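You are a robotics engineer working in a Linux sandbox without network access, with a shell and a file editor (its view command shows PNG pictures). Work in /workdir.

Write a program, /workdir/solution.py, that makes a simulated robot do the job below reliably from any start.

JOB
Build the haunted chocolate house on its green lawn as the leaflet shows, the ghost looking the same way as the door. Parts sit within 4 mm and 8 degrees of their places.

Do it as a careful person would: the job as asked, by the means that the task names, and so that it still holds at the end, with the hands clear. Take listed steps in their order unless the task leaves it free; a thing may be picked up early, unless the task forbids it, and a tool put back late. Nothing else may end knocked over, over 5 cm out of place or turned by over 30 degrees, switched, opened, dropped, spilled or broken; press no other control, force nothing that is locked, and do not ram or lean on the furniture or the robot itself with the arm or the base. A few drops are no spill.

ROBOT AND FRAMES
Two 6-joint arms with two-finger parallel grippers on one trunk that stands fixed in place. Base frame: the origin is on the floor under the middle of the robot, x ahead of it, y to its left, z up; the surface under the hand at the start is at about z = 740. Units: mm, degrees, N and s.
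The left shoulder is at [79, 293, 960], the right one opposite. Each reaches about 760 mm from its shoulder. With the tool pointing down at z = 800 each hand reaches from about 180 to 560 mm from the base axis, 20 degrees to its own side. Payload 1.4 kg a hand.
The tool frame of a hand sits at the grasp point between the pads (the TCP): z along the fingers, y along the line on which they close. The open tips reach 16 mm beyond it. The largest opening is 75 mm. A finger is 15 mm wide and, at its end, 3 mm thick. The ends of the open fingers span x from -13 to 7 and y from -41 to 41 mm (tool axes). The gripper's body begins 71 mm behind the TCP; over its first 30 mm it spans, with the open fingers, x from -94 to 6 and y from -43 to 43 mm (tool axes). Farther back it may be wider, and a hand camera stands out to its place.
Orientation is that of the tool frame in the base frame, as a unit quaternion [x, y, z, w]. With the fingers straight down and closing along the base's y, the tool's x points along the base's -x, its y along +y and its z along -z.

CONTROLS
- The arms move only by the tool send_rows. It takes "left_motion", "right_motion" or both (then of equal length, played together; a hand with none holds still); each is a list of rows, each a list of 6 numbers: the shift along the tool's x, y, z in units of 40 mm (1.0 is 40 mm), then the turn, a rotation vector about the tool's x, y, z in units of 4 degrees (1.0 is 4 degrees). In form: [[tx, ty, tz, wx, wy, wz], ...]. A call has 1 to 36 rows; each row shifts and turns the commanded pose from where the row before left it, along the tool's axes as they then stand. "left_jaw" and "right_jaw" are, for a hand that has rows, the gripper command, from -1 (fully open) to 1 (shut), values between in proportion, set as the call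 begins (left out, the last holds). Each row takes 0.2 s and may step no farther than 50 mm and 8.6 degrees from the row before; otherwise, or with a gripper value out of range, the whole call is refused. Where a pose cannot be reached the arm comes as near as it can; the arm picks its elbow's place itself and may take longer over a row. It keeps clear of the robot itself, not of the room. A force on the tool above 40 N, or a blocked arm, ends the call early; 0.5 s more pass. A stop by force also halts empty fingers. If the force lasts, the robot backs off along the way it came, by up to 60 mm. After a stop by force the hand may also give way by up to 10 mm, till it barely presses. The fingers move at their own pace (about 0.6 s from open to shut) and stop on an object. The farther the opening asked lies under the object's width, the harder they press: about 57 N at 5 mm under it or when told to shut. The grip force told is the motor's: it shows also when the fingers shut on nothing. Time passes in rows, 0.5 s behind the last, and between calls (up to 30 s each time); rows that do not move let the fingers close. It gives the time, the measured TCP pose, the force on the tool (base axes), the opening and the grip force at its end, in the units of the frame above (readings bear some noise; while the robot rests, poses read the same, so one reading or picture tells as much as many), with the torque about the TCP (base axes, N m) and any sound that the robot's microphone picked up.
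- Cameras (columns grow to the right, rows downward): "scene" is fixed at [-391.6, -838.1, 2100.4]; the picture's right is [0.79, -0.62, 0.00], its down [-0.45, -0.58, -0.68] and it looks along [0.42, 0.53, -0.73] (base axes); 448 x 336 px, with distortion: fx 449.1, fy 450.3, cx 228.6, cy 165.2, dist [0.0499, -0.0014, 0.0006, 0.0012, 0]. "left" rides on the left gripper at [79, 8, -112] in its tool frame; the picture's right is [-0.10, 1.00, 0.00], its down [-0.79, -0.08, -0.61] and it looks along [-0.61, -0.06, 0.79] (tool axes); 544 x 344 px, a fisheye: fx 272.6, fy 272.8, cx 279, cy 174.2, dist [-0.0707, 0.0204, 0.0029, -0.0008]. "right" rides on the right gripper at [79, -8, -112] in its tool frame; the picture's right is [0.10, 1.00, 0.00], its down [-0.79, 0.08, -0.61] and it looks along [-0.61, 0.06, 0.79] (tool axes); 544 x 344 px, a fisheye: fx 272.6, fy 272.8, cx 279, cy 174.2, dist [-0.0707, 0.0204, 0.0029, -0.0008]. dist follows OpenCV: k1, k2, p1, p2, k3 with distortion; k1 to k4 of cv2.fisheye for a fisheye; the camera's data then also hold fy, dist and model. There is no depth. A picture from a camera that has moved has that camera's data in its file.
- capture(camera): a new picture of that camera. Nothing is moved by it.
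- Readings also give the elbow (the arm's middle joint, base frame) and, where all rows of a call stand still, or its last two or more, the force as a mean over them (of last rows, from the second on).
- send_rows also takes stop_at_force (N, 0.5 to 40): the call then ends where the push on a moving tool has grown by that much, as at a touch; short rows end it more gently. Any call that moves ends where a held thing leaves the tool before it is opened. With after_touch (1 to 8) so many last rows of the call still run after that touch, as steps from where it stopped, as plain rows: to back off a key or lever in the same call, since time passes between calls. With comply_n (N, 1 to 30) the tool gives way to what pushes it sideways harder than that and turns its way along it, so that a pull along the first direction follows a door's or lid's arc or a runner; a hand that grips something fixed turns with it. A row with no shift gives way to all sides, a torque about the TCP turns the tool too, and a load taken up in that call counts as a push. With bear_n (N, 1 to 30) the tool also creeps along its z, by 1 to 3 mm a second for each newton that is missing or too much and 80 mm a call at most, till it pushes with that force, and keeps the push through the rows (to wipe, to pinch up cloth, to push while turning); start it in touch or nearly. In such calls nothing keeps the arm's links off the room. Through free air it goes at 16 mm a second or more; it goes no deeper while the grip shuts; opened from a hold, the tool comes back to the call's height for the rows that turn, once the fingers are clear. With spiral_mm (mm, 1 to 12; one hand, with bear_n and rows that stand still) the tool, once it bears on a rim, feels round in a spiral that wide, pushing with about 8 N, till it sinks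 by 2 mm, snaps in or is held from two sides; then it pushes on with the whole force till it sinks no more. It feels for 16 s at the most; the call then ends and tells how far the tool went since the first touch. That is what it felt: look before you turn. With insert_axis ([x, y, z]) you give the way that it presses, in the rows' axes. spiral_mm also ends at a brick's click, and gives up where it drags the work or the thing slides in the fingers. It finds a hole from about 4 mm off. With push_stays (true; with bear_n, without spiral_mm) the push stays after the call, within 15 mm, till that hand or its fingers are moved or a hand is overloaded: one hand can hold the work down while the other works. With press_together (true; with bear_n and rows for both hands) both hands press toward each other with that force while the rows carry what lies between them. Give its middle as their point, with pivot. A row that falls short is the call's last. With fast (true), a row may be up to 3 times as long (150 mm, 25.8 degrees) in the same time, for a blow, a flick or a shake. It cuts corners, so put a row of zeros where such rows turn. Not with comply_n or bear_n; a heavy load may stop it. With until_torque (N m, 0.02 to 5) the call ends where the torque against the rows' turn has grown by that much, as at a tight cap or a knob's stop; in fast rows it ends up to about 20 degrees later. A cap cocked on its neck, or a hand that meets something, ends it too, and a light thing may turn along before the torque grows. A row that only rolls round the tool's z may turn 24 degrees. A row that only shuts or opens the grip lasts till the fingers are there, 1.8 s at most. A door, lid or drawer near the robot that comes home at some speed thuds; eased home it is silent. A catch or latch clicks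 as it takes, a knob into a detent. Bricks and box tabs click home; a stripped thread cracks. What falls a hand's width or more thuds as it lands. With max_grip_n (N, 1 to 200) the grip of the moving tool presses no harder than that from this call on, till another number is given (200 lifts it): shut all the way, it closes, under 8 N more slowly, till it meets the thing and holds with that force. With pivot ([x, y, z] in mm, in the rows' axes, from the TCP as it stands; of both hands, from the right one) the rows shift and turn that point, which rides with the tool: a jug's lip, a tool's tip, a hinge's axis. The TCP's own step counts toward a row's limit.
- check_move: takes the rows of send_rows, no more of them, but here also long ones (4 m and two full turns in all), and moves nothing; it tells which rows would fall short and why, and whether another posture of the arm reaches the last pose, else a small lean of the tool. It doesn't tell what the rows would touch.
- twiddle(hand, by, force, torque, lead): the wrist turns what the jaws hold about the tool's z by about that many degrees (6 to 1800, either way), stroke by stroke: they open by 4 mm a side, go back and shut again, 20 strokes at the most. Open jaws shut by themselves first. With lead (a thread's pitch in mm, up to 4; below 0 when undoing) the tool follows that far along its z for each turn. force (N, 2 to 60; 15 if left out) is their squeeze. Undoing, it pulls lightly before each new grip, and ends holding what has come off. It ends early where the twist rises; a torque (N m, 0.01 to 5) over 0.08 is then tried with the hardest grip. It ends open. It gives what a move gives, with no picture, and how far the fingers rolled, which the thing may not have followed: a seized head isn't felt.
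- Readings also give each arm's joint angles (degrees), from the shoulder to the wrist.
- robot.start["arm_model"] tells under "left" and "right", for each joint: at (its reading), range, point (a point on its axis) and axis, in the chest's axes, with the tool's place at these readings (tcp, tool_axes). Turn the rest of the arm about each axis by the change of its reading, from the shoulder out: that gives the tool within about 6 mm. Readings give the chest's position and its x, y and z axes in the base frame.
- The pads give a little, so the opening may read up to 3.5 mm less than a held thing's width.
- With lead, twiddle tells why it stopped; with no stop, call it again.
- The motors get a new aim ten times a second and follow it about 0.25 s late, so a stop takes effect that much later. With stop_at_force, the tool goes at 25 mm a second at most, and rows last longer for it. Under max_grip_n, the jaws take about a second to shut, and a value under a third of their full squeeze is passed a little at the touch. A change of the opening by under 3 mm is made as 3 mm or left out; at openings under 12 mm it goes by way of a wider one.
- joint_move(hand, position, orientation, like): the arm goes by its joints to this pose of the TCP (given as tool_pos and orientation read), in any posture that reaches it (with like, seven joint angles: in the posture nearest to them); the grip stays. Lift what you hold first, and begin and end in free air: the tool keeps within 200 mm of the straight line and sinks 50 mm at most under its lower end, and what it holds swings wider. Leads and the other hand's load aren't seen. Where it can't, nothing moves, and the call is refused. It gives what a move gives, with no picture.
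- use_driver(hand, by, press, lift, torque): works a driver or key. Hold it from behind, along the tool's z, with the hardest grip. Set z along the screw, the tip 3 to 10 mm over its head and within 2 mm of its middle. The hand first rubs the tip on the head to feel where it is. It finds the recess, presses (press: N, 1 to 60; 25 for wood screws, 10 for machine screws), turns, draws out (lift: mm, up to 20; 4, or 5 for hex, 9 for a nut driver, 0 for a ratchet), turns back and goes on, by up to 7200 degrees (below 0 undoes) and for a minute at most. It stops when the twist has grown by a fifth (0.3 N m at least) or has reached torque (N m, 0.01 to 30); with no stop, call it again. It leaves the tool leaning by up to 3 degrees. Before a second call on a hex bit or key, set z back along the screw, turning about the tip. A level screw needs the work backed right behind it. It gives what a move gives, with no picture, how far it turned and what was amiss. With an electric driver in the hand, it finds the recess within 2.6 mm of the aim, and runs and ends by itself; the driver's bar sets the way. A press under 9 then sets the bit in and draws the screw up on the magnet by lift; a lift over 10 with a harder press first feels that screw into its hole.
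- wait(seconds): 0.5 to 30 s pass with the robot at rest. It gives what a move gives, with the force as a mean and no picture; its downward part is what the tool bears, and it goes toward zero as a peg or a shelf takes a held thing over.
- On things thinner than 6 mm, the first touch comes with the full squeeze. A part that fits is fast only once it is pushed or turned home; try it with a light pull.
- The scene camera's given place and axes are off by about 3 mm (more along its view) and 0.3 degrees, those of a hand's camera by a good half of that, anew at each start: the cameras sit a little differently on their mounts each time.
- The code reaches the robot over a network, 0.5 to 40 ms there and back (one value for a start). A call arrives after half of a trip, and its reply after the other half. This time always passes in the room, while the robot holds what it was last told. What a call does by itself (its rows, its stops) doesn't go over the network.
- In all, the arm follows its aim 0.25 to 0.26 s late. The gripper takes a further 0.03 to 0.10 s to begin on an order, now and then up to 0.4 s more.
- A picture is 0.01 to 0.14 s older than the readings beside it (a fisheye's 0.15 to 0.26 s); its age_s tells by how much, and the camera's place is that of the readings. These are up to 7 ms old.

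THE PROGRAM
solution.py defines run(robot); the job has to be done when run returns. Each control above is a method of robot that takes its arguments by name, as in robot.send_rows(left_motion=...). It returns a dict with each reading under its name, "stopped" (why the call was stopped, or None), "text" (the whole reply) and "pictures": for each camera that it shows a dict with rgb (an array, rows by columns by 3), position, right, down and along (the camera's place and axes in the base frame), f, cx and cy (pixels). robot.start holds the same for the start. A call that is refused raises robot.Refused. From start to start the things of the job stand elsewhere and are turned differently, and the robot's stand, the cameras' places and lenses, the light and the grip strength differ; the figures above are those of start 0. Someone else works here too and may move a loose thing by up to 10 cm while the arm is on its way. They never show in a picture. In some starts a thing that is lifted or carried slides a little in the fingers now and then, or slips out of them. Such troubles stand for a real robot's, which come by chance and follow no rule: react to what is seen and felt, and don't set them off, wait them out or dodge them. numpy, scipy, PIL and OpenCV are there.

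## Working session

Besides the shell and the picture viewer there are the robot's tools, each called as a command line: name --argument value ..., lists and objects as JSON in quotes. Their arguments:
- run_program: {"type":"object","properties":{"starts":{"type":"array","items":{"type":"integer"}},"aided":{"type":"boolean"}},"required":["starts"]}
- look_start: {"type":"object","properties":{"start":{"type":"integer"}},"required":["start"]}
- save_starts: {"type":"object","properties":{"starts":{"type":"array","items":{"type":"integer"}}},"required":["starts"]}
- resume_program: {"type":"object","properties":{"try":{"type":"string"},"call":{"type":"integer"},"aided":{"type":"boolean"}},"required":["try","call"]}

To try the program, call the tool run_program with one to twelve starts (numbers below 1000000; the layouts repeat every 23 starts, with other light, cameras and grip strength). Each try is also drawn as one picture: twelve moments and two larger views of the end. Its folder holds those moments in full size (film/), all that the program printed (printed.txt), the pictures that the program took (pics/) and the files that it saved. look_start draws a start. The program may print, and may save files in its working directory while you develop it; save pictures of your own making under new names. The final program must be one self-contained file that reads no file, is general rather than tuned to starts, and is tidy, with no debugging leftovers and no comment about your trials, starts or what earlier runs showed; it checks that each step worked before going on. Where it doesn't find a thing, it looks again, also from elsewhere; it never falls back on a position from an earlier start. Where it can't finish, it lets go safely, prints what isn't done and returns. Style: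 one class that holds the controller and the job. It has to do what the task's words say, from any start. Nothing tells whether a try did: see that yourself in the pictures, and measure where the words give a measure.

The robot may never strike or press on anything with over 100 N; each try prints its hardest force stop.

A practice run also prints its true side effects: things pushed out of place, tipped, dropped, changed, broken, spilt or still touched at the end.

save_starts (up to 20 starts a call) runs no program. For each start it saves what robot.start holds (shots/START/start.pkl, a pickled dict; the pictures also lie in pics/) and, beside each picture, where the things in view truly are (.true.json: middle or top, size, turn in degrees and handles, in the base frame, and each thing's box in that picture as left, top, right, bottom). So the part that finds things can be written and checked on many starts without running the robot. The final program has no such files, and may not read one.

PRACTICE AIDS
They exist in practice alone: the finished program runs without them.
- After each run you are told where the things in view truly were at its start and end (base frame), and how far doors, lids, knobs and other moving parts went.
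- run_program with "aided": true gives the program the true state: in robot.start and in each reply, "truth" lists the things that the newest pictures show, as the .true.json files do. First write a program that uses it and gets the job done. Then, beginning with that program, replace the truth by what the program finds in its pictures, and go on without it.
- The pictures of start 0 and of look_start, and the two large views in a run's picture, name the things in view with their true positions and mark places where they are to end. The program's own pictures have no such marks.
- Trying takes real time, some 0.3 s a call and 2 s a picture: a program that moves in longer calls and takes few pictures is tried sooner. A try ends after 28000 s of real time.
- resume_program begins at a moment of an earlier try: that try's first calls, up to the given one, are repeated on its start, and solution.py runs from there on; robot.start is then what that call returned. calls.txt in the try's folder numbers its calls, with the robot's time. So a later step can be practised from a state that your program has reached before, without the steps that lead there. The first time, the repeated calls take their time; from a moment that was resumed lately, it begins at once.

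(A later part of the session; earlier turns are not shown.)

View /tmp/m.png

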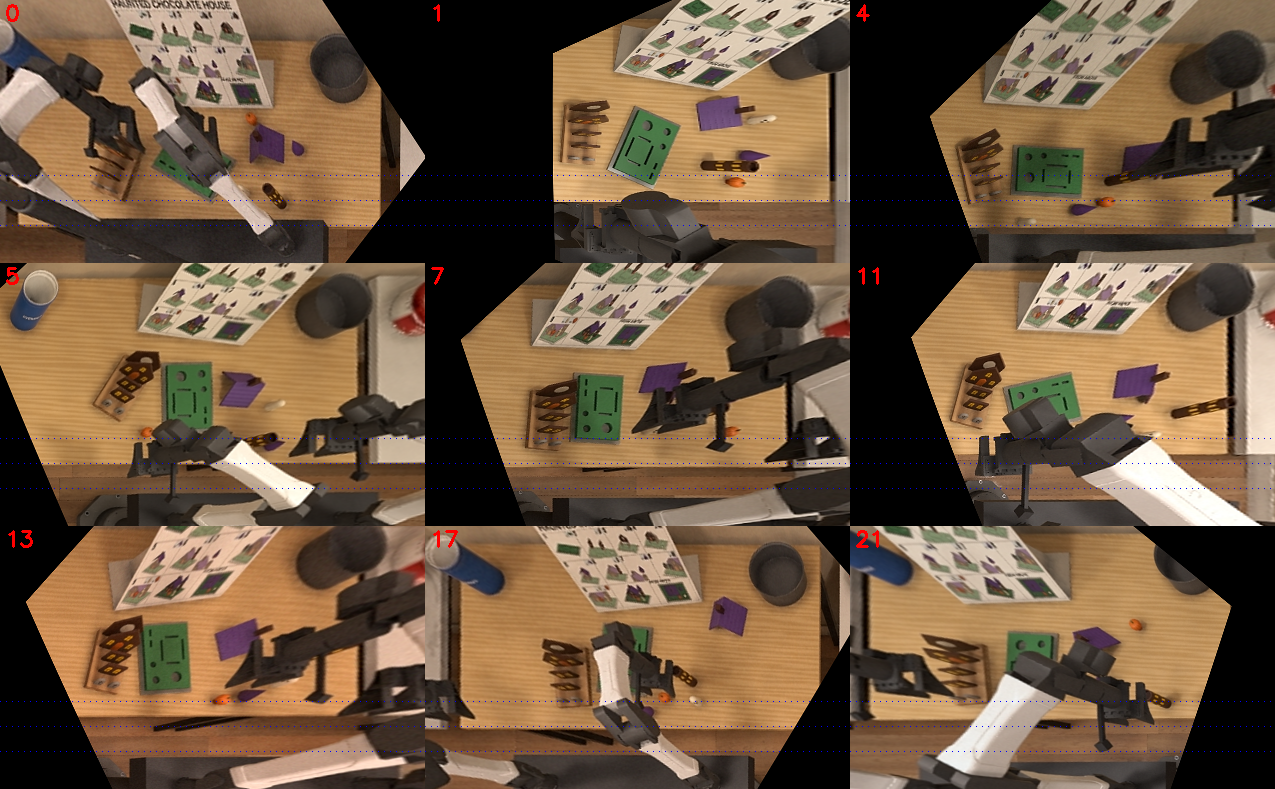

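```bash
cd /workdir && ./ev.sh 019_start0 019_start1 019_start2 019_start10 | cut -c1-90
```

```text
== 019_start0
[18 31] TAKE side wall left lean -8 [0. 0. 54.] cost 3.1
[41 73] PLACED side wall [0. 0.2 -0.7 -0.3 -0.4 0.1] True
[41 73] TAKE side wall left lean -8 [0. 0. 54.] cost 3.5
the side wall did not go in
[135 174] PLACED side wall [0. -0.1 -1. 0.1 -0.6 0.1] True
[135 174] TAKE moon gable left lean -16 [0. 0. 88.] cost 3.9
[179 222] PLACED moon gable [-0. -0. -0.1 -0.4 -0.1 0. ] True
[179 222] TAKE door gable left lean -16 [0. 0. 88.] cost 3.6
[208 257] PLACED door gable [0. 0. 0. -0.4 0.1 0. ] True
[208 257] TAKE roof left lean -56 [0. 0. 81.] cost 6.0
[232 286] PLACED roof [1.3 -4.3 2.4 -0.3 -0.2 -0.3] False
[232 286] TAKE roof left lean -16 [0. 0. 81.] cost 3.3
[254 311] PLACED roof [0.5 -0.2 0.8 0.2 0. -0.2] True
[254 311] TAKE tower right lean -16 [0. 0. 100.] cost 3.7
[280 350] PLACED tower [-0. -0.1 0.2 0.1 0.1 0.1] True
[280 350] TAKE spire right lean -24 [0. 0. 22.] cost 4.2
[301 381] PLACED spire [-0.1 0. -0.2 0.2 -0.1 0.2] True
[301 381] TAKE tombstone left lean -40 [0. 0. 36.] cost 5.6
[323 417] PLACED tombstone [0.3 -0.2 0.1 -0.2 0.5 0. ] True
[323 417] TAKE tombstone left lean 8 [0. 0. 38.] cost 3.9
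[411 515] PLACED tombstone [0.1 0. -0.2 -0.4 0.3 -0.1] True
[411 515] TAKE pumpkin right lean -32 [0. 0. 31.] cost 5.4
the pumpkin is not where it was
[421 532] TAKE pumpkin right lean -32 [0. 0. 31.] cost 5.1
the pumpkin is not where it was
[429 542] TAKE pumpkin right lean -32 [0. 0. 31.] cost 5.1
the pumpkin is not where it was
[437 552] TAKE pumpkin right lean -32 [0. 0. 31.] cost 5.1
the pumpkin is not where it was
[446 563] TAKE pumpkin right lean -32 [0. 0. 31.] cost 5.1
the pumpkin is not where it was
[455 575] TAKE pumpkin right lean -32 [0. 0. 31.] cost 5.1
the pumpkin is not where it was
[463 585] TAKE pumpkin right lean -32 [0. 0. 31.] cost 5.1
the pumpkin is not where it was
[472 596] TAKE pumpkin right lean -32 [0. 0. 31.] cost 5.1
the pumpkin is not where it was
[481 607] TAKE pumpkin right lean -32 [0. 0. 31.] cost 5.1
the pumpkin is not where it was
[490 619] TAKE pumpkin right lean -32 [0. 0. 31.] cost 5.1
the pumpkin is not where it was
[499 630] TAKE pumpkin right lean -32 [0. 0. 31.] cost 5.1
the pumpkin is not where it was
[508 641] TAKE pumpkin right lean -32 [0. 0. 31.] cost 5.1
the pumpkin is not where it was
[514 648] TAKE roof left lean -16 [0. 0. 81.] cost 3.6
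[538 681] PLACED roof [0.2 -0. 1. -0. -0. -0. ] True
Not done: pumpkin, ghost
== 019_start1
[18 30] DRAG lawn [500.3 27.2 -24.1] -> [380.3 27.2 -124.1] 11
[18 30] TAKE lawn left lean -32 [78.8 -12.2 26.1] cost 4.4
the fingers missed the lawn
[26 50] DRAG lawn [500.8 25.9 -24.1] -> [380.8 25.9 -124.1] 11
[26 50] TAKE lawn left lean -40 [81.8 -72. 25.3] cost 5.1
the fingers missed the lawn
[35 63] DRAG lawn [503. 24.4 -24.3] -> [343. 24.4 -144.3] 13
[35 63] TAKE lawn left lean -32 [78.8 -12.2 26.1] cost 5.5
the fingers missed the lawn
[44 76] DRAG lawn [503.4 25.3 -24.3] -> [343.4 25.3 -144.3] 13
[44 76] TAKE lawn left lean -8 [-57. -39.5 25.4] cost 6.0
[61 106] DRAGGED True [343.4 25.6 740.1 -0. 0.1 -142.4] False
[61 106] TAKE side wall left lean -8 [0. 0. 54.] cost 3.2
[102 160] PLACED side wall [-0.1 -0.1 -0.2 0.2 0.2 -0.1] True
[102 160] TAKE side wall left lean 0 [0. 0. 54.] cost 3.7
[149 212] PLACED side wall [-0. -0. -0. 0.3 -0.2 -0.2] True
[149 212] DRAG block [558.7 282.6 -96. ] -> [418.7 302.6 -96. ] 8
[149 212] TAKE block left lean 0 [2.3 -24. 27.2] cost 4.7
[162 234] DRAGGED True [423.1 300.6 740. -0. 0. -95.2] False
[162 234] TAKE moon gable left lean -8 [0. 0. 88.] cost 3.9
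[196 282] PLACED moon gable [-0.1 -0. -0.5 0.3 -0.3 0.1] True
[196 282] TAKE door gable left lean -16 [0. 0. 88.] cost 3.7
[217 311] PLACED door gable [0.3 0. -0.6 -0.6 0. -0. ] True
[217 311] DRAG block [423. 300. -95.5] -> [503. 280. -95.5] 5
[217 311] TAKE block left lean 0 [2.3 -24. 27.2] cost 4.7
[230 328] DRAGGED True [502.4 280.7 740. 0. 0. -95.8] False
[230 328] DRAG block [502.4 280.7 -95.8] -> [562.4 280.7 -95.8] 4
[230 328] TAKE block left lean 0 [2.3 -24. 27.2] cost 4.7
[251 348] DRAGGED True [561.3 282.3 740. 0. 0. -95.6] False
[251 348] TAKE roof right lean -32 [0. 0. 81.] cost 4.4
[278 382] PLACED roof [0.5 0.5 0.4 0.1 -0.1 -0.1] True
[278 382] TAKE tower right lean -8 [0. 0. 100.] cost 3.1
[301 413] PLACED tower [0. -0.1 0.5 -0.1 -0.3 -0.2] True
[301 413] TAKE spire right lean -8 [0. 0. 22.] cost 3.6
[330 449] PLACED spire [0. -0. 0.1 0. 0. -0.2] True
[330 449] TAKE tombstone left lean 24 [0. 0. 38.] cost 5.6
[393 529] PLACED tombstone [-0.1 0.1 -0.1 -1. -0.2 0. ] True
[393 529] TAKE tombstone left lean 8 [0. 0. 38.] cost 3.9
[416 558] PLACED tombstone [-0. -0.1 0.1 -0.1 -0. 0.1] True
[416 558] TAKE pumpkin right lean 0 [0. 0. 31.] cost 6.0
[442 598] PLACED pumpkin [0.1 0. 0.1 -0.5 -0. 0.5] True
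[442 598] TAKE ghost right lean 16 [0. 0. 33.] cost 4.9
[471 645] PLACED ghost [-0. 0. 0. -0.4 -0. -0.1] True
[471 645] TAKE roof right lean 8 [0. 0. 81.] cost 3.6
[493 672] PLACED roof [0.5 -1.6 1.7 -0.3 0. 0.2] True
== 019_start2
[18 30] TAKE side wall left lean 0 [0. 0. 54.] cost 3.1
[77 97] PLACED side wall [0. 0.1 -0.3 -0.4 -0.1 0. ] True
[77 97] TAKE side wall left lean 0 [0. 0. 54.] cost 3.4
[153 168] PLACED side wall [-0.1 0. -0.3 -0.2 -0.4 0.2] True
[153 168] TAKE moon gable left lean 8 [0. 0. 88.] cost 4.0
the fingers met the moon gable
[166 184] TAKE moon gable left lean -8 [0. 0. 88.] cost 5.2
[192 222] PLACED moon gable [-0.1 -0.1 -0.3 0.1 -0.4 0. ] True
[192 222] TAKE door gable left lean -16 [0. 0. 88.] cost 3.7
[215 254] PLACED door gable [-0.1 0.2 -0.2 -0.2 -0.4 0. ] True
[215 254] TAKE roof left lean -40 [0. 0. 87.] cost 6.3
the roof is not where it was
[220 268] TAKE roof left lean -48 [0. 0. 87.] cost 6.6
[249 305] PLACED roof [-0.4 -0.2 2.4 -0.1 1.7 0.2] True
[249 305] TAKE tower left lean -24 [0. 0. 100.] cost 3.9
the tower is not where it was
[253 312] TAKE tower left lean -24 [0. 0. 100.] cost 3.9
the tower is not where it was
[257 317] TAKE tower left lean -24 [0. 0. 100.] cost 3.9
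the tower is not where it was
[261 321] TAKE tower left lean -24 [0. 0. 100.] cost 3.8
the fingers are not at the tower
[267 328] TAKE tower left lean -24 [0. 0. 100.] cost 4.7
[295 363] PLACED tower [-0. 0.1 0.2 0.1 -0.1 0.2] True
[295 363] TAKE spire left lean -24 [0. 0. 22.] cost 4.1
[320 397] PLACED spire [0.2 0. -0. -0.3 0.4 0.3] True
[320 397] TAKE tombstone left lean 16 [0. 0. 36.] cost 3.9
the tombstone did not go in
[457 523] PLACED tombstone [-0.3 -0.1 0.1 -0.3 -0.5 0.1] True
[457 523] TAKE tombstone left lean 0 [0. 0. 36.] cost 4.3
[478 558] PLACED tombstone [-0.2 -0. -0. 0.7 -0.3 -0.1] True
[478 558] TAKE pumpkin left lean 0 [0. 0. 31.] cost 6.0
[487 571] STOP t: 571.0
left_tool_pos: [267.1, 289.4, 757]
left_orientation: [0.149, 0.988, -0.037, 0.001]
left_contact_force: [0.6, 0.2, 4]
left_wrist_torque: [0.14, -0.29, 0]
left_finger_gap: 63.6
left_grip_force: 0.2
left_joint angles: [2.6, 20.3, 0.0, 139.9, 20.1, 85.7, -14]
left_elbow: [172.0, 295.1, 1207]
right_tool_pos: [150.6, -429.7, 992]
right_orientation: [0.461, 0.887, -0.001, 0.002]
righ
the arm was stopped
[487 571] TAKE pumpkin left lean 0 [0. 0. 31.] cost 6.0
the pumpkin is not where it was
[492 576] TAKE pumpkin left lean 8 [0. 0. 31.] cost 6.2
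the pumpkin did not go in
[610 692] PLACED pumpkin [0.1 0.1 0.3 -0.5 0. 0.2] True
[610 692] TAKE ghost left lean -8 [0. 0. 33.] cost 3.7
the lawn is not where it was
Traceback (most recent call last):
 File "solution.py", line 1847, in run
 main(b)
 ~~~~^^^
 File "solution.py", line 1834, in main
 b.build()
 ~~~~~~~^^
 File "solution.py", line 1682, in build
 self.advance(thing, base, spot)
 ~~~~~~~~~~~~^^^^^^^^^^^^^^^^^^^
 File "solution.py", line 1792, in advance
 super().advance(thing, base, spot)
 ~~~~~~~~~~~~~~~^^^^^^^^^^^^^^^^^^^
 File "solution.py", line 1652, in advance
 self.find(root)
 ~~~~~~~~~^^^^^^
 File "solution.py", line 1365, in find
 view = self.look_at((x, y, TABLE), 330, heading)
 File "solution.py", line 1333, in look_at
 return self.look(arm)
 ~~~~~~~~~^^^^^
 File "solution.py", line 1774, in look
 File "solution.py", line 622, in place
 return self.place(frame.parent) @ own
 ~~~~~~~~~~~~~~~~~~~~~~~~~^~~~~
ValueError: matmul: Input operand 1 does not have enough dimensions (has 0, gufunc core wi

== 019_start10
[18 30] DRAG lawn [401. 43.3 -164.6] -> [321. 43.3 175.4] 5
[18 30] TAKE lawn left lean -8 [46. 29. 25.4] cost 5.0
[31 56] DRAGGED True [323.5 40.7 740. 0. -0. 174.6] False
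[31 56] TAKE side wall left lean -8 [0. 0. 54.] cost 3.2
[60 91] PLACED side wall [-0. 0. -0.2 0.4 -0.3 0.1] True
[60 91] TAKE side wall left lean 0 [0. 0. 54.] cost 3.4
[89 125] PLACED side wall [-0.1 0. -0.5 0.4 0.1 0.3] True
[89 125] TAKE moon gable left lean -16 [0. 0. 88.] cost 3.7
[110 156] PLACED moon gable [-0.1 0.1 -0.7 -0.1 0.1 -0.2] True
[110 156] TAKE door gable left lean 0 [0. 0. 88.] cost 3.9
[135 191] PLACED door gable [-0.1 -0. 0.3 0.1 0. 0. ] True
[135 191] TAKE roof right lean -8 [0. 0. 81.] cost 3.5
[156 222] PLACED roof [-0.3 1. 0.5 0.1 -0.1 -0.3] True
[156 222] TAKE tower right lean 0 [0. 0. 100.] cost 3.1
[183 262] PLACED tower [-0.1 0. 0.5 0.3 -0.2 -0. ] True
[183 262] TAKE spire right lean 8 [0. 0. 22.] cost 3.7
[204 295] PLACED spire [-0.2 0.2 0.3 -0.9 -0.2 -0.2] True
[204 295] TAKE tombstone left lean 16 [0. 0. 36.] cost 4.6
[259 365] PLACED tombstone [0.2 0. 0. -0.6 0.3 0. ] True
[259 365] TAKE tombstone left lean -8 [0. 0. 47.] cost 4.7
[282 398] PLACED tombstone [0.2 0.1 0.3 -0.9 0.2 -0. ] True
[282 398] TAKE pumpkin right lean 0 [0. 0. 31.] cost 6.1
[319 451] PLACED pumpkin [0.1 0. 0.2 0.6 -0.1 -0.6] True
[319 451] TAKE roof right lean -8 [0. 0. 81.] cost 3.3
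[343 478] PLACED roof [-0.4 1.7 0.6 0.2 -0.3 0.1] True
[343 478] TAKE ghost right lean 0 [0. 0. 33.] cost 3.4
      2 the ghost did not go in
      2 the lawn is not where it was
[510 728] PLACED ghost [-0. 0. 0.3 0.3 0.2 -0.1] True
```

```bash
cd /workdir && for s in 3 4 6 8 9; do ./ev.sh 019_start$s | cut -c1-90 | awk '{k=$0; sub(/^\[[0-9 ]+\] /,"",k); sub(/cost.*/,"",k); if(++n[k]<=2 ) print}'; done
```

```text
== 019_start3
[18 30] TAKE side wall left lean -8 [0. 0. 54.] cost 3.1
[39 70] PLACED side wall [-0.2 -0.2 -0.7 0.4 -0.7 -0.1] True
[39 70] TAKE side wall left lean 0 [0. 0. 54.] cost 3.5
the side wall did not go in
[144 187] PLACED side wall [-0.1 -0. 0.1 0.2 0. -0.3] True
[144 187] TAKE moon gable left lean 8 [0. 0. 88.] cost 3.9
[174 230] PLACED moon gable [-0. 0.1 0. 0.4 -0. 0.2] True
[174 230] TAKE door gable left lean 0 [0. 0. 88.] cost 3.8
[201 269] PLACED door gable [0.3 0. -0.7 -0.4 0.6 0. ] True
[201 269] TAKE roof left lean -56 [0. 0. 81.] cost 6.0
     12 the lawn is not where it was
Not done: roof, tower, spire, tombstone, tombstone, pumpkin, ghost
== 019_start4
[18 30] DRAG lawn [412.6 117.4 85.4] -> [372.6 117.4 145.4] 7
[18 30] TAKE lawn left lean 0 [86.6 -11.4 25.2] cost 3.3
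the lawn is not where it was
[25 51] DRAG lawn [426.9 69.7 85.3] -> [346.9 109.7 145.3] 7
[25 51] TAKE lawn left lean 0 [86.6 -11.4 25.2] cost 3.3
[38 73] DRAGGED True [363.7 105.8 740. -0. 0. 140.3] False
[38 73] TAKE side wall left lean 0 [0. 0. 54.] cost 3.2
[67 110] PLACED side wall [0. 0. -0.3 -0.5 0.2 -0. ] True
[67 110] TAKE side wall left lean 0 [0. 0. 54.] cost 3.5
[98 147] PLACED side wall [-0. -0. 0.1 0.4 -0.1 0.2] True
[98 147] TAKE moon gable left lean -16 [0. 0. 88.] cost 3.8
[173 245] PLACED moon gable [-0. -0.1 0.5 0.2 -0.1 0.3] True
[173 245] TAKE door gable left lean -16 [0. 0. 88.] cost 3.7
[198 282] PLACED door gable [-0.1 -0. 0.5 -0.2 0.3 -0. ] True
[198 282] TAKE moon gable left lean -16 [0. 0. 88.] cost 3.9
[219 310] PLACED moon gable [0. -0.1 0.1 0.3 -0. 0.2] True
[219 310] TAKE roof right lean -16 [0. 0. 81.] cost 3.6
[242 342] PLACED roof [-0.3 -0.4 0.8 -0. -0.1 -0.1] True
[242 342] TAKE tower right lean -16 [0. 0. 100.] cost 3.2
[271 378] PLACED tower [-0.4 0.2 0.5 0.9 -1. -0.2] True
[271 378] TAKE spire left lean -8 [0. 0. 22.] cost 4.0
[295 418] PLACED spire [-0.1 -0.1 0.3 0.9 -0.1 0. ] True
[295 418] TAKE roof left lean 0 [0. 0. 81.] cost 3.4
[325 452] PLACED roof [-0. 4. 1. 0.3 0. -0.2] False
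[325 452] TAKE roof left lean 0 [0. 0. 81.] cost 3.4
[363 485] PLACED roof [-0.2 4.9 1.4 0.2 0. -0.3] False
[401 518] PLACED roof [-0.3 3.6 1.7 0.1 0. -0.4] False
[441 552] PLACED roof [-0.3 2.4 1.4 0.1 0.1 -0.5] True
[441 552] TAKE tower left lean -8 [0. 0. 100.] cost 6.2
the fingers met the tower
[446 562] TAKE spire left lean -8 [0. 0. 22.] cost 3.2
[478 600] PLACED spire [0. -0.3 0.2 1.6 0. -0.6] True
[478 600] TAKE tower left lean 0 [0. 0. 100.] cost 5.5
the fingers met the tower
[516 640] PLACED roof [-0.5 1.4 1.8 0.1 -0. -0.4] True
[516 640] TAKE tower left lean -8 [0. 0. 100.] cost 6.4
[539 674] TAKE tower left lean 0 [0. 0. 100.] cost 8.4
[602 745] PLACED roof [-0.5 2.4 1.4 0.2 0.1 -0.2] True
Not done: tower, tombstone, tombstone, pumpkin, ghost
== 019_start6
[18 30] DRAG lawn [493.3 171.1 -111.6] -> [333.3 171.1 168.4] 9
[18 30] TAKE lawn left lean -8 [112. -51. 25.4] cost 4.1
[34 64] DRAGGED True [356.7 165.2 739.9 0.1 0.1 174.8] False
[34 64] TAKE side wall left lean -8 [0. 0. 54.] cost 3.1
[61 109] PLACED side wall [-0.2 -0.2 1.1 0.7 0.2 0.1] True
[61 109] TAKE side wall left lean 0 [0. 0. 54.] cost 3.5
[94 156] PLACED side wall [-0.1 -0.1 0.8 0.6 0.3 -0.1] True
[94 156] TAKE moon gable left lean -16 [0. 0. 88.] cost 3.7
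[157 245] PLACED moon gable [0. 0.4 0.1 0.2 -0.1 1.3] True
[157 245] TAKE door gable left lean -16 [0. 0. 88.] cost 3.7
[186 286] PLACED door gable [0. 0.1 0. -0.2 -0. 0.4] True
[186 286] TAKE moon gable left lean -8 [0. 0. 88.] cost 3.8
[215 328] PLACED moon gable [0. 0.1 0. -0.2 -0.1 0.5] True
[215 328] TAKE door gable left lean -8 [0. 0. 88.] cost 3.9
[270 407] PLACED door gable [-0. 0. 0. -0.7 -0.1 0. ] True
[270 407] TAKE moon gable left lean -8 [0. 0. 88.] cost 3.7
     10 the lawn is not where it was
Not done: moon gable, roof, tower, spire, tombstone, tombstone, pumpkin, ghost
== 019_start8
[18 30] TAKE side wall left lean 0 [0. 0. 54.] cost 3.1
[47 79] PLACED side wall [0.1 -0. -0.6 -0.2 0.2 0.5] True
[47 79] TAKE side wall left lean 0 [0. 0. 54.] cost 3.7
[83 120] PLACED side wall [0. 0. -0.3 -0.3 0.3 0.5] True
[83 120] DRAG block [479. 466.1 -75.3] -> [399. 446.1 -65.3] 5
[83 120] TAKE block left lean 0 [2.3 -24. 27.2] cost 4.7
the fingers met the block
[96 133] DRAG block [479.2 466.6 -75.3] -> [399.2 446.6 -65.3] 5
[96 133] TAKE block left lean 0 [-2.3 -24. 27.2] cost 5.5
[116 160] DRAGGED True [400.1 444.3 740.1 -0. 0. -66.5] False
[116 160] TAKE moon gable left lean -16 [0. 0. 88.] cost 3.8
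[168 232] PLACED moon gable [-0.1 -0.1 0.1 0.2 0.4 -0. ] True
[168 232] TAKE door gable left lean -16 [0. 0. 88.] cost 3.7
[197 269] PLACED door gable [-0. 0. 0. -0.3 0.1 -0.1] True
[197 269] DRAG block [400.1 442.2 -67. ] -> [480.1 462.2 -77. ] 5
[197 269] TAKE block left lean -8 [3. -24. 27.4] cost 5.5
[218 292] DRAGGED True [478.3 465.4 740. 0. -0. -76.8] False
[218 292] TAKE roof left lean -32 [0. 0. 81.] cost 4.1
     11 the lawn is not where it was
Not done: roof, tower, spire, tombstone, tombstone, pumpkin, ghost
== 019_start9
[18 30] TAKE side wall left lean 0 [0. 0. 54.] cost 3.2
[41 68] PLACED side wall [-0. 0. -0.3 0.3 -0.2 -0. ] True
[41 68] TAKE side wall left lean 0 [0. 0. 54.] cost 3.6
[68 103] PLACED side wall [-0. -0.4 -0.3 0.2 -0.3 -0. ] True
[68 103] TAKE moon gable left lean -8 [0. 0. 88.] cost 4.2
the moon gable did not go in
[165 208] TAKE side wall left lean -8 [0. 0. 54.] cost 3.1
a pose is out of reach
[168 216] TAKE side wall left lean -8 [0. 0. 54.] cost 3.1
a pose is out of reach
Not done: side wall, moon gable, door gable, roof, tower, spire, tombstone, tombstone, pum
```

```bash
cd /workdir && cat > ins.py <<'EOF'
import re,sys,numpy as np,glob
def vec(t): return np.array(t.split(),float)
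def parse(run):
    out=[];cur=None;play=None
    for l in open(f'runs/{run}/log.txt'):
        m=re.search(r'TAKE (.*) (left|right) lean (\S+) \[(.*?)\] w (\S+)',l)
        if m: take=(m[2][0],m[3],m[5])
        m=re.search(r'\[(\d+) .*INSERT (.*)',l)
        if m: cur=dict(run=run,n=int(m[1]),kind=m[2],take=take,ev=[]);out.append(cur)
        m=re.search(r'play . (\d+) gap \S+ lag \[(.*?)\] \[(.*?)\] F \[(.*?)\]',l)
        if m: play=(int(m[1]),vec(m[2]),vec(m[4].replace(',',' ')))
        m=re.search(r'\[(\d+) .*to seat \[(.*?)\]',l)
        if m and cur: cur['ev'].append((int(m[1]),play,vec(m[2])))
        if 'PLACED' in l or 'TAKE' in l or 'SET DOWN' in l: cur=None
    return out
if __name__=='__main__':
    from collections import defaultdict
    S=defaultdict(list)
    for run in sorted(r[5:] for r in glob.glob(f'runs/{sys.argv[1]}*')):
        for i in parse(run):
            S[i['kind']].append('%s:%d'%(run.split('start')[1],sum(e[1][0]==13 for e in i['ev'])))
    for k,v in S.items(): print(k,' '.join(v))
EOF
python3 ins.py 019; cat > in2.py <<'EOF'
from ins import *
np.set_printoptions(precision=1,suppress=True,linewidth=200)
run,n=sys.argv[1],int(sys.argv[2])
for i in parse(run):
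    if abs(i['n']-n)<int(sys.argv[3]):
        print(i['n'],i['kind'],i['take']);prev=None
        for e in i['ev']:
            if e[1][0]>=10 and prev is not None: print('  %d rows %d: from %s to %s lag %s Fz %.0f'%(e[0],e[1][0],prev[:3],e[2],e[1][1],e[1][2][2]))
            prev=e[2]
EOF
python3 in2.py 019_start0 60 20;python3 in2.py 019_start3 60 20; python3 in2.py 019_start9 80 20; python3 in2.py 019_start2 90 10
```

```text
side wall 0:2 0:5 0:3 1:4 1:4 10:2 10:2 2:4 2:5 3:2 3:5 3:6 4:2 4:2 5:4 5:7 6:2 6:2 7:5 7:5 7:5 7:5 7:5 7:5 7:5 7:5 7:5 7:5 7:5 8:2 8:3 9:2 9:2
moon gable 0:3 1:3 10:2 2:2 3:3 4:8 4:2 6:6 6:2 6:4 6:2 6:0 6:0 6:0 6:0 6:0 6:0 6:0 6:0 8:4 9:9
door gable 0:2 1:2 10:2 2:2 3:2 4:2 6:2 6:6 8:2
tower 0:3 1:2 10:2 2:2 4:2
spire 0:2 1:2 10:2 2:2 4:2 4:2
tombstone 0:2 0:8 1:5 1:2 10:4 10:2 2:5 2:4 2:2
pumpkin 1:2 10:3 2:5 2:3
ghost 1:2 10:9 10:8 10:0 10:0 10:2 2:0
51 side wall ('l', '-8', '8')
  63 rows 13: from [-2.1  1.4 17. ] to [-2.  -1.2 10.6 -0.   5.5  0.1] lag [0.3 0.2 1.3] Fz 0
  72 rows 13: from [-1.   1.3 17.1] to [-0.5  2.2 10.7  0.1  5.1 -0.1] lag [-1.1  0.6  1.6] Fz 4
  85 rows 13: from [-1.9 -0.8 17.9] to [-3.5 -1.2 11.1 -0.1  5.8 -0.2] lag [ 1.3 -0.   2.4] Fz -0
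  92 rows 13: from [-1.5 -0.3 16.7] to [-2.   2.6 11.   0.   5.8 -0.2] lag [-0.7 -1.1  2.1] Fz 1
  101 rows 13: from [-2.  -0.4 17. ] to [-2.3 -1.6 11.   0.   5.5 -0.1] lag [ 0.7 -0.1  2.4] Fz 1
49 side wall ('l', '0', '8')
  57 rows 13: from [-3.2  0.1 16.6] to [-2.4  0.4 15.3  0.1  6.1 -0.4] lag [ 1.1 -0.4  1.9] Fz -1
  64 rows 13: from [-2.2  0.4 18. ] to [-3.2 -0.7 11.6  0.3  5.7  0.3] lag [-0.5 -0.8  2.6] Fz 6
  69 rows 13: from [-3.8 -0.1 17.5] to [-2.7 -0.2 11.4 -0.1  5.7  0.1] lag [0.1 0.2 2. ] Fz 0
  74 rows 13: from [-2.6 -0.2 17.9] to [-2.5 -0.8 11.4  0.1  5.8  0.1] lag [0.  0.7 2.2] Fz 5
  85 rows 13: from [-2.9  0.8 16. ] to [-2.7  0.3 11.4  0.1  5.5 -0. ] lag [0.5 0.3 2.6] Fz 8
82 moon gable ('l', '-8', '8')
  94 rows 13: from [-4.6 -0.9 16.3] to [-5.6 -3.2 13.  -0.5  3.5 -0. ] lag [ 1.5 -0.5  3.8] Fz 7
  109 rows 13: from [-5.8  0.9 15.8] to [-5.8 -0.1  9.4 -0.1  3.7 -0.2] lag [ 1.1 -0.5  0.2] Fz 3
  111 rows 13: from [-5.8 -0.1  9.4] to [-5.6 -0.3 10.4 -0.3  1.8  0. ] lag [-1. -1. 11.] Fz 18
  126 rows 13: from [-4.1  0.9 17.3] to [-5.   0.   9.7 -0.7  3.5  0. ] lag [ 0.3 -0.1  0.3] Fz 3
  128 rows 13: from [-5.   0.   9.7] to [-4.9  0.  11.2 -0.5  0.9 -0. ] lag [-1.  -0.8 11.6] Fz 18
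  143 rows 13: from [-5.1  1.  16.1] to [-4.8  0.   9.7 -0.2  3.6  0.1] lag [0.9 0.2 0.8] Fz 1
  145 rows 13: from [-4.8  0.   9.7] to [-2.7  0.3 11.2 -0.2  0.8  0.5] lag [-1.3 -0.4 11.2] Fz 17
  160 rows 13: from [-4.3  1.1 16. ] to [-4.  -0.   9.7 -0.6  3.4  0.2] lag [0.9 0.9 0.3] Fz 2
  162 rows 13: from [-4.  -0.   9.7] to [-3.6 -0.2 11.  -0.6  1.1  0.7] lag [-1.1  0.  11.5] Fz 16
89 side wall ('l', '0', '8')
  101 rows 13: from [-2.   2.3 16.4] to [-2.3  2.6 11.6  0.3  5.6 -0.2] lag [-0.4  1.3  1.2] Fz 1
  116 rows 13: from [-1.6  1.8 16.9] to [-0.8  2.1 11.5  0.1  5.3 -0.2] lag [ 0.2 -0.7  1.7] Fz -0
  131 rows 13: from [-3.2  0.7 16.6] to [-2.1  3.  11.4  0.7  5.3  0.1] lag [0.9 0.8 1.8] Fz 1
  146 rows 13: from [-1.3  1.  18.2] to [-1.4  0.6 10.2 -0.   5.6  0.1] lag [-0.5  0.5  0.9] Fz 1
  148 rows 13: from [-1.4  0.6 10.2] to [ 0.2  0.4  0.2 -0.1  0.2  0.3] lag [-1.8  1.1  2.2] Fz 1
```

```bash
cd /workdir && export OMP_NUM_THREADS=1 && cat mo.py | head -20; python3 - <<'EOF'
import cv2,numpy as np
a=[cv2.imread(f'runs/{r}/ov{n:03d}.jpg')[120:600,250:890] for r,n in (('019_start3',69),('019_start9',109),('019_start9',111),('019_start0',85))]
cv2.imwrite('/tmp/m.png',np.vstack([np.hstack(a[:2]),np.hstack(a[2:])]))
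EOF
```

```text
# montage of overlays: python3 mo.py x0 y0 x1 y1 cols RUN:n,n ...   (coordinates in picture pixels)
import sys,cv2,numpy as np
x0,y0,x1,y1,c=map(int,sys.argv[1:6]);ims=[]
for spec in sys.argv[6:]:
    run,ns=spec.split(':')
    for n in ns.split(','):
        im=cv2.imread('runs/%s/ov%03d.jpg'%(run,int(n)))[2*y0:2*y1,2*x0:2*x1].copy();cv2.putText(im,run[-3:]+' '+n,(3,16),0,.6,(255,255,255),2);ims.append(im)
ims+=[ims[0]*0]*(-len(ims)%c)
cv2.imwrite('/tmp/m.png',np.vstack([np.hstack(ims[k:k+c]) for k in range(0,len(ims),c)]))
```

View /tmp/m.png

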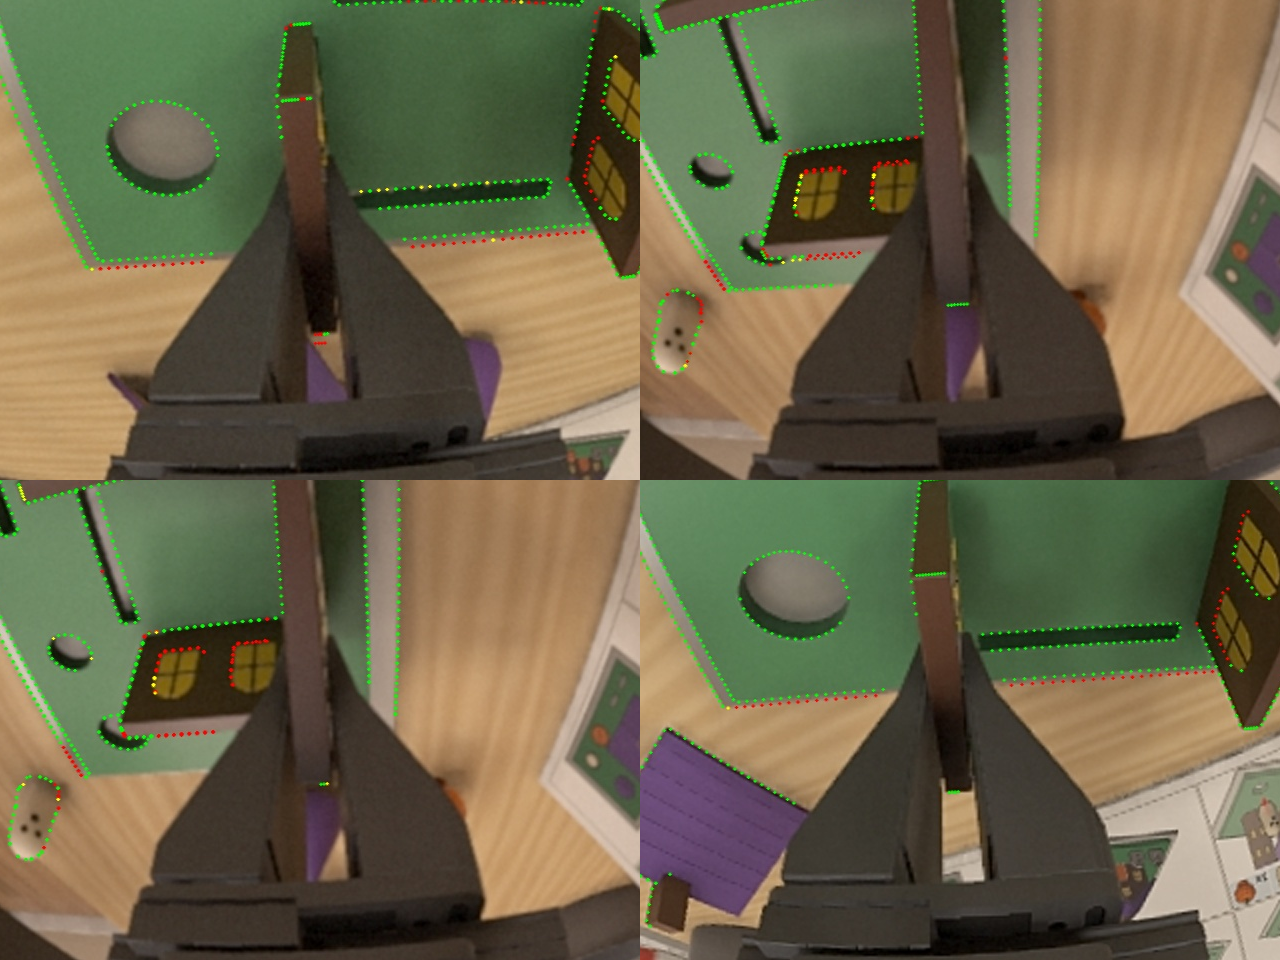

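```bash
cd /workdir && export OMP_NUM_THREADS=1 && cat > tr.py <<'EOF'
# true place of a thing in the true lawn frame at the looks n0..n1, beside the believed "to seat"
import pickle,sys,re,numpy as np
np.set_printoptions(precision=1,suppress=True,linewidth=200)
def truths(run):
    out={}
    for n,name,k,r in pickle.load(open(f'runs/{run}/calls.pkl','rb')):
        if name=='capture' and r.get('truth'): out[n]=r['truth']
    return out
def local(T,word,lawn):
    a=np.radians(lawn['yaw']);R=np.array([[np.cos(a),np.sin(a)],[-np.sin(a),np.cos(a)]])
    return [(np.r_[R@(np.array(t['centre'][:2])-lawn['centre'][:2]),t['centre'][2]-740],(t['yaw']-lawn['yaw']+180)%360-180,np.array(t['foot_top_z'])-740) for t in T if word in t['name']]
if __name__=='__main__':
    run,word,n0,n1=sys.argv[1],sys.argv[2],int(sys.argv[3]),int(sys.argv[4])
    seat={int(m[1]):m[2] for m in re.finditer(r'\[(\d+) .*to seat (.*)',open(f'runs/{run}/log.txt').read())}
    lawn=None
    for n,T in truths(run).items():
        lawn=next((t for t in T if 'lawn' in t['name']),lawn)
        if n0<=n<=n1: print(n,seat.get(n,''),'|',*['%s %.0f %s'%e for e in local(T,word,lawn) if abs(e[0][0])<170 and abs(e[0][1])<130],'| lawn',lawn['centre'],lawn['yaw'])
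EOF
python3 - <<'EOF'
from tr import *
print(truths('019_start9')[109][0])
EOF
python3 tr.py 019_start9 moon 88 130;  python3 tr.py 019_start3 side 55 76
```

```text
{'name': 'chocolate lawn', 'centre': [418.0, 98.0, 748.0], 'size': [280.0, 200.0, 16.0], 'yaw': -93.0, 'tilt': 0, 'foot_top_z': [740.0, 756.0]}
88 [-5.2  0.9 16.6  0.   3.7  0. ] | [-22.3  61.9  79. ] -180 [ 17. 141.] | lawn [418.0, 98.0, 748.0] -93.0
90 [-4.8  0.6 16.3  0.   3.7  0. ] | [-23.3  62.9  80. ] -180 [ 18. 142.] | lawn [418.0, 98.0, 748.0] -93.0
92 [-4.6 -0.9 16.3 -0.2  3.6  0.1] | [-23.4  63.9  80. ] -180 [ 18. 142.] | lawn [418.0, 98.0, 748.0] -93.0
94 [-5.6 -3.2 13.  -0.5  3.5 -0. ] | [-22.4  64.9  77. ] -180 [ 15. 139.] | lawn [418.0, 98.0, 748.0] -93.0
97 [-6.4 -3.6 19.2 -0.4  3.4  0.1] | [-21.5  66.   83. ] -180 [ 21. 144.] | lawn [418.0, 98.0, 748.0] -93.0
99 [-5.   0.4 16.4 -0.5  3.4  0.2] | [-22.3  61.9  80. ] -180 [ 18. 141.] | lawn [418.0, 98.0, 748.0] -93.0
101 [-5.9  0.6 18.5 -0.3  3.6  0.1] | [-22.3  61.9  82. ] -180 [ 20. 144.] | lawn [418.0, 98.0, 748.0] -93.0
103 [-6.3  1.1 16.7 -0.2  3.6 -0.3] | [-21.3  62.   80. ] -180 [ 18. 142.] | lawn [418.0, 98.0, 748.0] -93.0
105 [-5.9  0.9 16.8 -0.2  3.7 -0.2] | [-22.3  61.9  80. ] -180 [ 18. 142.] | lawn [418.0, 98.0, 748.0] -93.0
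107 [-5.8  0.9 15.8 -0.1  3.7 -0.1] | [-22.3  61.9  80. ] -180 [ 18. 142.] | lawn [418.0, 98.0, 748.0] -93.0
109 [-5.8 -0.1  9.4 -0.1  3.7 -0.2] | [-22.3  62.9  73. ] -180 [ 11. 135.] | lawn [418.0, 98.0, 748.0] -93.0
111 [-5.6 -0.3 10.4 -0.3  1.8  0. ] | [-20.3  63.   74. ] -180 [ 14. 134.] | lawn [418.0, 98.0, 748.0] -93.0
114 [-5.1  0.5 14.8 -0.3  1.3  0. ] | [-20.3  62.   78. ] -180 [ 18. 138.] | lawn [418.0, 98.0, 748.0] -93.0
116 [-7.5  0.8 17.3 -0.4  3.2 -0.3] | [-20.2  61.   81. ] -180 [ 19. 142.] | lawn [418.0, 98.0, 748.0] -93.0
118 [-5.8  0.7 17.  -0.4  3.9  0.1] | [-22.3  61.9  80. ] -180 [ 18. 142.] | lawn [418.0, 98.0, 748.0] -93.0
120 [-5.3  0.8 18.1  0.   4.   0. ] | [-23.3  61.9  82. ] -180 [ 19. 144.] | lawn [418.0, 98.0, 748.0] -93.0
122 [-4.6  0.8 16.5 -0.1  3.8  0. ] | [-23.3  61.9  80. ] -180 [ 18. 142.] | lawn [418.0, 98.0, 748.0] -93.0
124 [-4.1  0.9 17.3  0.   3.5 -0. ] | [-23.3  61.9  81. ] -180 [ 19. 143.] | lawn [418.0, 98.0, 748.0] -93.0
126 [-5.   0.   9.7 -0.7  3.5  0. ] | [-22.3  61.9  73. ] -180 [ 11. 135.] | lawn [418.0, 98.0, 748.0] -93.0
128 [-4.9  0.  11.2 -0.5  0.9 -0. ] | [-20.3  62.   75. ] -180 [ 15. 134.] | lawn [418.0, 98.0, 748.0] -93.0
55 [-3.2  0.1 16.6  0.1  5.9 -0.1] | [26.1 20.4 56. ] -90 [20. 91.] [-76.   22.5  38. ] -90 [ 6. 70.] | lawn [436.0, 110.0, 748.0] -103.0
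57 [-2.4  0.4 15.3  0.1  6.1 -0.4] | [26.8 21.6 49. ] -90 [14. 85.] [-76.   22.5  38. ] -90 [ 6. 70.] | lawn [436.0, 110.0, 748.0] -103.0
60 [-5.   1.2 26.   0.1  5.8 -0.4] | [27.4 23.8 60. ] -90 [24. 95.] [-76.   22.5  38. ] -90 [ 6. 70.] | lawn [436.0, 110.0, 748.0] -103.0
62 [-2.2  0.4 18.   0.2  5.7 -0.4] | [26.6 22.6 52. ] -90 [17. 87.] [-76.   22.5  38. ] -90 [ 6. 70.] | lawn [436.0, 110.0, 748.0] -103.0
64 [-3.2 -0.7 11.6  0.3  5.7  0.3] | [25.4 23.3 46. ] -90 [10. 81.] [-76.   22.5  38. ] -90 [ 6. 70.] | lawn [436.0, 110.0, 748.0] -103.0
67 [-3.8 -0.1 17.5  0.2  5.6  0.2] | [26.4 23.5 52. ] -90 [17. 87.] [-76.   22.5  38. ] -90 [ 6. 70.] | lawn [436.0, 110.0, 748.0] -103.0
69 [-2.7 -0.2 11.4 -0.1  5.7  0.1] | [26.6 22.6 46. ] -90 [10. 81.] [-76.   22.5  38. ] -90 [ 6. 70.] | lawn [436.0, 110.0, 748.0] -103.0
72 [-2.6 -0.2 17.9 -0.2  5.5  0.1] | [26.6 22.6 52. ] -90 [17. 87.] [-76.   22.5  38. ] -90 [ 6. 70.] | lawn [436.0, 110.0, 748.0] -103.0
74 [-2.5 -0.8 11.4  0.1  5.8  0.1] | [25.6 22.3 45. ] -90 [10. 81.] [-76.   22.5  38. ] -90 [ 6. 70.] | lawn [436.0, 110.0, 748.0] -103.0
```

```bash
cd /workdir && export OMP_NUM_THREADS=1 && sed -n '/^\[82 /,/^\[111 /p' runs/019_start9/log.txt | grep -v -E "look|in hand" | cut -c1-150 | head -24; python3 - <<'EOF'
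import pickle,numpy as np
np.set_printoptions(precision=1,suppress=True,linewidth=200)
for n,name,k,r in pickle.load(open('runs/019_start9/calls.pkl','rb')):
    if 98<=n<=106 and name=='send_rows': print(n,(np.array(k['left_motion']).sum(0)*[40,40,40,4,4,4]),r['left_tool_pos'],r['left_joint angles'])
EOF
sed -n '/^\[49 /,/^\[62 /p' runs/019_start3/log.txt | grep -E "look|in hand" | cut -c1-150
```

```text
[82 124.5] INSERT moon gable
[83 127.2]   play l 9 gap 7.4 lag [ 0.2  0.5 -0.5] [-0.   0.3  0.3] F [0.7, -0.5, -0.4] 
[84 127.2]     to seat [-4.7  0.7 16.1 -0.1  3.2 -0.3]
[85 128.7]   play l 2 gap 7.4 lag [ 0.4 -0.2  1.1] [-0.  -0.2 -0.1] F [-0.5, 0.8, -1.3] 
[86 128.7]     to seat [-6.6 -0.3 18.5 -0.1  3.9 -0.1]
[87 130.1]   play l 2 gap 7.4 lag [-0.9 -0.  -0.4] [ 0.1 -0.1  0.1] F [1.6, -0.3, -0.9] 
[88 130.1]     to seat [-5.2  0.9 16.6  0.   3.7  0. ]
[89 131.4]   play l 2 gap 7.4 lag [-0.3  0.7  0.1] [ 0.1 -0.1 -0.1] F [-0.1, -0.5, -1.5] 
[90 131.4]     to seat [-4.8  0.6 16.3  0.   3.7  0. ]
[91 132.8]   play l 2 gap 7.4 lag [ 0.3 -0.2 -0.7] [-0.1  0.   0.1] F [0.1, -0.4, -0.8] 
[92 132.8]     to seat [-4.6 -0.9 16.3 -0.2  3.6  0.1]
[93 136.4]   play l 13 gap 7.4 lag [ 1.5 -0.5  3.8] [-0.5  0.2  0.1] F [0.8, -1.2, 6.6] 
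[94 136.4]     to seat [-5.6 -3.2 13.  -0.5  3.5 -0. ]
[95 137.8]   play l 2 gap 7.4 lag [0.4 0.5 0.4] [0.2 0.1 0.1] F [-1.8, 0.9, -0.6] 
[96 139.3]   play l 5 gap 7.4 lag [ 0.3 -0.  -1.4] [ 0.  0. -0.] F [0.5, 0.6, -1.9] 
[97 139.3]     to seat [-6.4 -3.6 19.2 -0.4  3.4  0.1]
[98 140.8]   play l 3 gap 7.4 lag [ 0.6 -0.3 -0.6] [-0.4  0.2  0. ] F [1.6, -0.3, -1.6] 
[99 140.8]     to seat [-5.   0.4 16.4 -0.5  3.4  0.2]
[100 142.2]   play l 2 gap 7.4 lag [ 0.3 -0.3  1.5] [-0.2  0.1 -0.3] F [-0.4, 0.8, -0.8] 
[101 142.2]     to seat [-5.9  0.6 18.5 -0.3  3.6  0.1]
[102 143.6]   play l 2 gap 7.4 lag [ 0.4 -0.   0. ] [-0.1 -0.   0.3] F [1.2, -0.7, -1.3] 
[103 143.6]     to seat [-6.3  1.1 16.7 -0.2  3.6 -0.3]
[104 144.9]   play l 2 gap 7.4 lag [ 0.7 -0.1  0.2] [-0.  -0.1  0.2] F [0.2, 0.2, -0.6] 
[105 144.9]     to seat [-5.9  0.9 16.8 -0.2  3.7 -0.2]
98 [ 2.4 -3.8  3.2  0.4 -0.2 -0. ] [478.7, 119.5, 845.8] [23.4, 47.4, 0.0, 67.2, 62.8, 76.6, -66.5]
100 [ 0.2 -0.4 -0.4  0.4 -0.2  0.1] [478.6, 119.5, 847.7] [23.3, 47.5, 0.0, 66.6, 63.5, 76.4, -66.5]
102 [ 1.3 -0.3  1.4  0.2 -0.   0.2] [478.7, 120.4, 846.1] [23.2, 47.7, 0.0, 66.6, 63.4, 76.2, -67.0]
104 [ 1.2 -0.2  0.1  0.1 -0.  -0.4] [479.2, 121.4, 845.9] [23.0, 47.7, 0.0, 66.6, 63.4, 76.2, -67.1]
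106 [ 0.5 -0.3  0.1  0.1  0.1 -0.3] [479.0, 121.2, 845.5] [23.0, 47.8, 0.0, 66.5, 63.5, 76.2, -66.9]
[49 87.7]   look l lawn:98/361 side:56/81 side:86/35 door:65/34 moon:91/22 roof:100/10 towe:78/36 spir:100/16 ghos:82/22 pump:86/21 2.5s
[49 87.7]     in hand [-0.3 -0.  -0.7 -0.5 -0.1  0. ] sd [0.3 0.4 0.9 0.2 0.2 0.5]
[51 90.7]   look l lawn:87/419 side:71/119 side:83/35 door:100/3 moon:100/9 towe:94/16 ghos:78/23 pump:74/23 1.9s
[51 90.7]     in hand [-0.2 -0.  -1.  -0.5 -0.1  0.1] sd [0.2 0.3 0.5 0.2 0.2 0.4]
[53 92.1]   look l lawn:83/423 side:69/102 side:86/35 door:67/3 moon:100/9 towe:94/17 ghos:87/23 pump:75/24 2.0s
[53 92.1]     in hand [-0.2 -0.  -1.  -0.4 -0.1  0.1] sd [0.2 0.3 0.5 0.2 0.2 0.4]
[55 93.3]   look l lawn:85/414 side:75/103 side:77/35 door:67/3 moon:100/8 towe:94/16 ghos:100/22 pump:79/24 2.6s
[55 93.3]     in hand [-0.2 -0.1 -1.1 -0.4 -0.   0.1] sd [0.2 0.3 0.5 0.1 0.2 0.4]
[57 96.8]   look l lawn:84/404 side:77/113 side:83/35 towe:100/15 ghos:94/17 pump:69/26 2.1s
[57 96.8]     in hand [ 0.8  0.1 -5.9 -0.2 -0.3  0.3] sd [1.  0.4 0.8 0.2 0.5 0.5]
[60 99.4]   look l lawn:88/421 side:81/119 side:86/36 door:100/3 moon:100/8 towe:94/17 spir:100/11 ghos:91/22 pump:72/25 4.1s
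[60 99.4]     in hand [ 1.2  0.2 -6.3 -0.2  0.   0.3] sd [0.3 0.3 0.5 0.2 0.2 0.4]
[62 100.9]   look l lawn:86/397 side:74/121 side:80/35 towe:100/14 ghos:100/19 pump:69/26 3.5s
```

```bash
cd /workdir && export OMP_NUM_THREADS=1 && cat > a.py <<'EOF'
from lk import *
b,arm=load('019_start9',101);os.chdir('/tmp');b.look(arm)
base,seat=b.aim;th=arm.held;end=shift(40);lean=np.degrees(np.arcsin(5/80))
goal=b.site(base,seat)@end@shift(-2.5,0,14)@turn(Y,lean)
print('miss',as_step(between(goal,b.place(th)@end)))
tool=goal@between(b.place(th)@end,b.place(arm.tool))
print('tool step',as_step(between(b.place(arm.tool),tool)))
q=b.joints_for(arm,tool);print(q-arm.joints, as_step(between(b.read_tool(arm.hand),arm_frames(arm.hand,q)[-1])))
print(as_step(between(b.place(arm.tool),b.tool_at(arm,arm.joints))),arm.offsets,as_step(arm.tool.pose))
print(th.pose[:3,:3]@th.pose[:3,:3].T*1000, np.linalg.det(b.lawn.pose))
EOF
python3 a.py
```

```text
[101 142.2]   look l lawn:97/287 side:59/83 side:48/67 moon:100/42 ghos:75/28 0.4s
[101 142.2]     in hand [ 1.5 -0.  -2.6  0.1 -0.4  0.3] sd [0.2 0.4 0.2 0.2 0.2 0.2]
[101 142.2]     to seat [-5.9  0.6 18.5 -0.3  3.6  0.1]
miss [-3.6  0.7  1.8 -0.3  0.   0.1]
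tool step [3.7 1.2 1.3 0.4 0.  0.1]
[-0.5  0.5 -0.4  0.3 -0.1 -0.6] [ 1.2  1.3  1.3  0.2 -0.   0.2]
[ 0.  0.  0. -0. -0.  0.] [ 0.9  1.2 -0.  -2.2  2.9 -1.9] [ 0.3  0.7  0.4  0.2  0.2 -0. ]
[[1000.   -0.    0.]
 [  -0. 1000.    0.]
 [   0.    0. 1000.]] 0.9999999999999923
```

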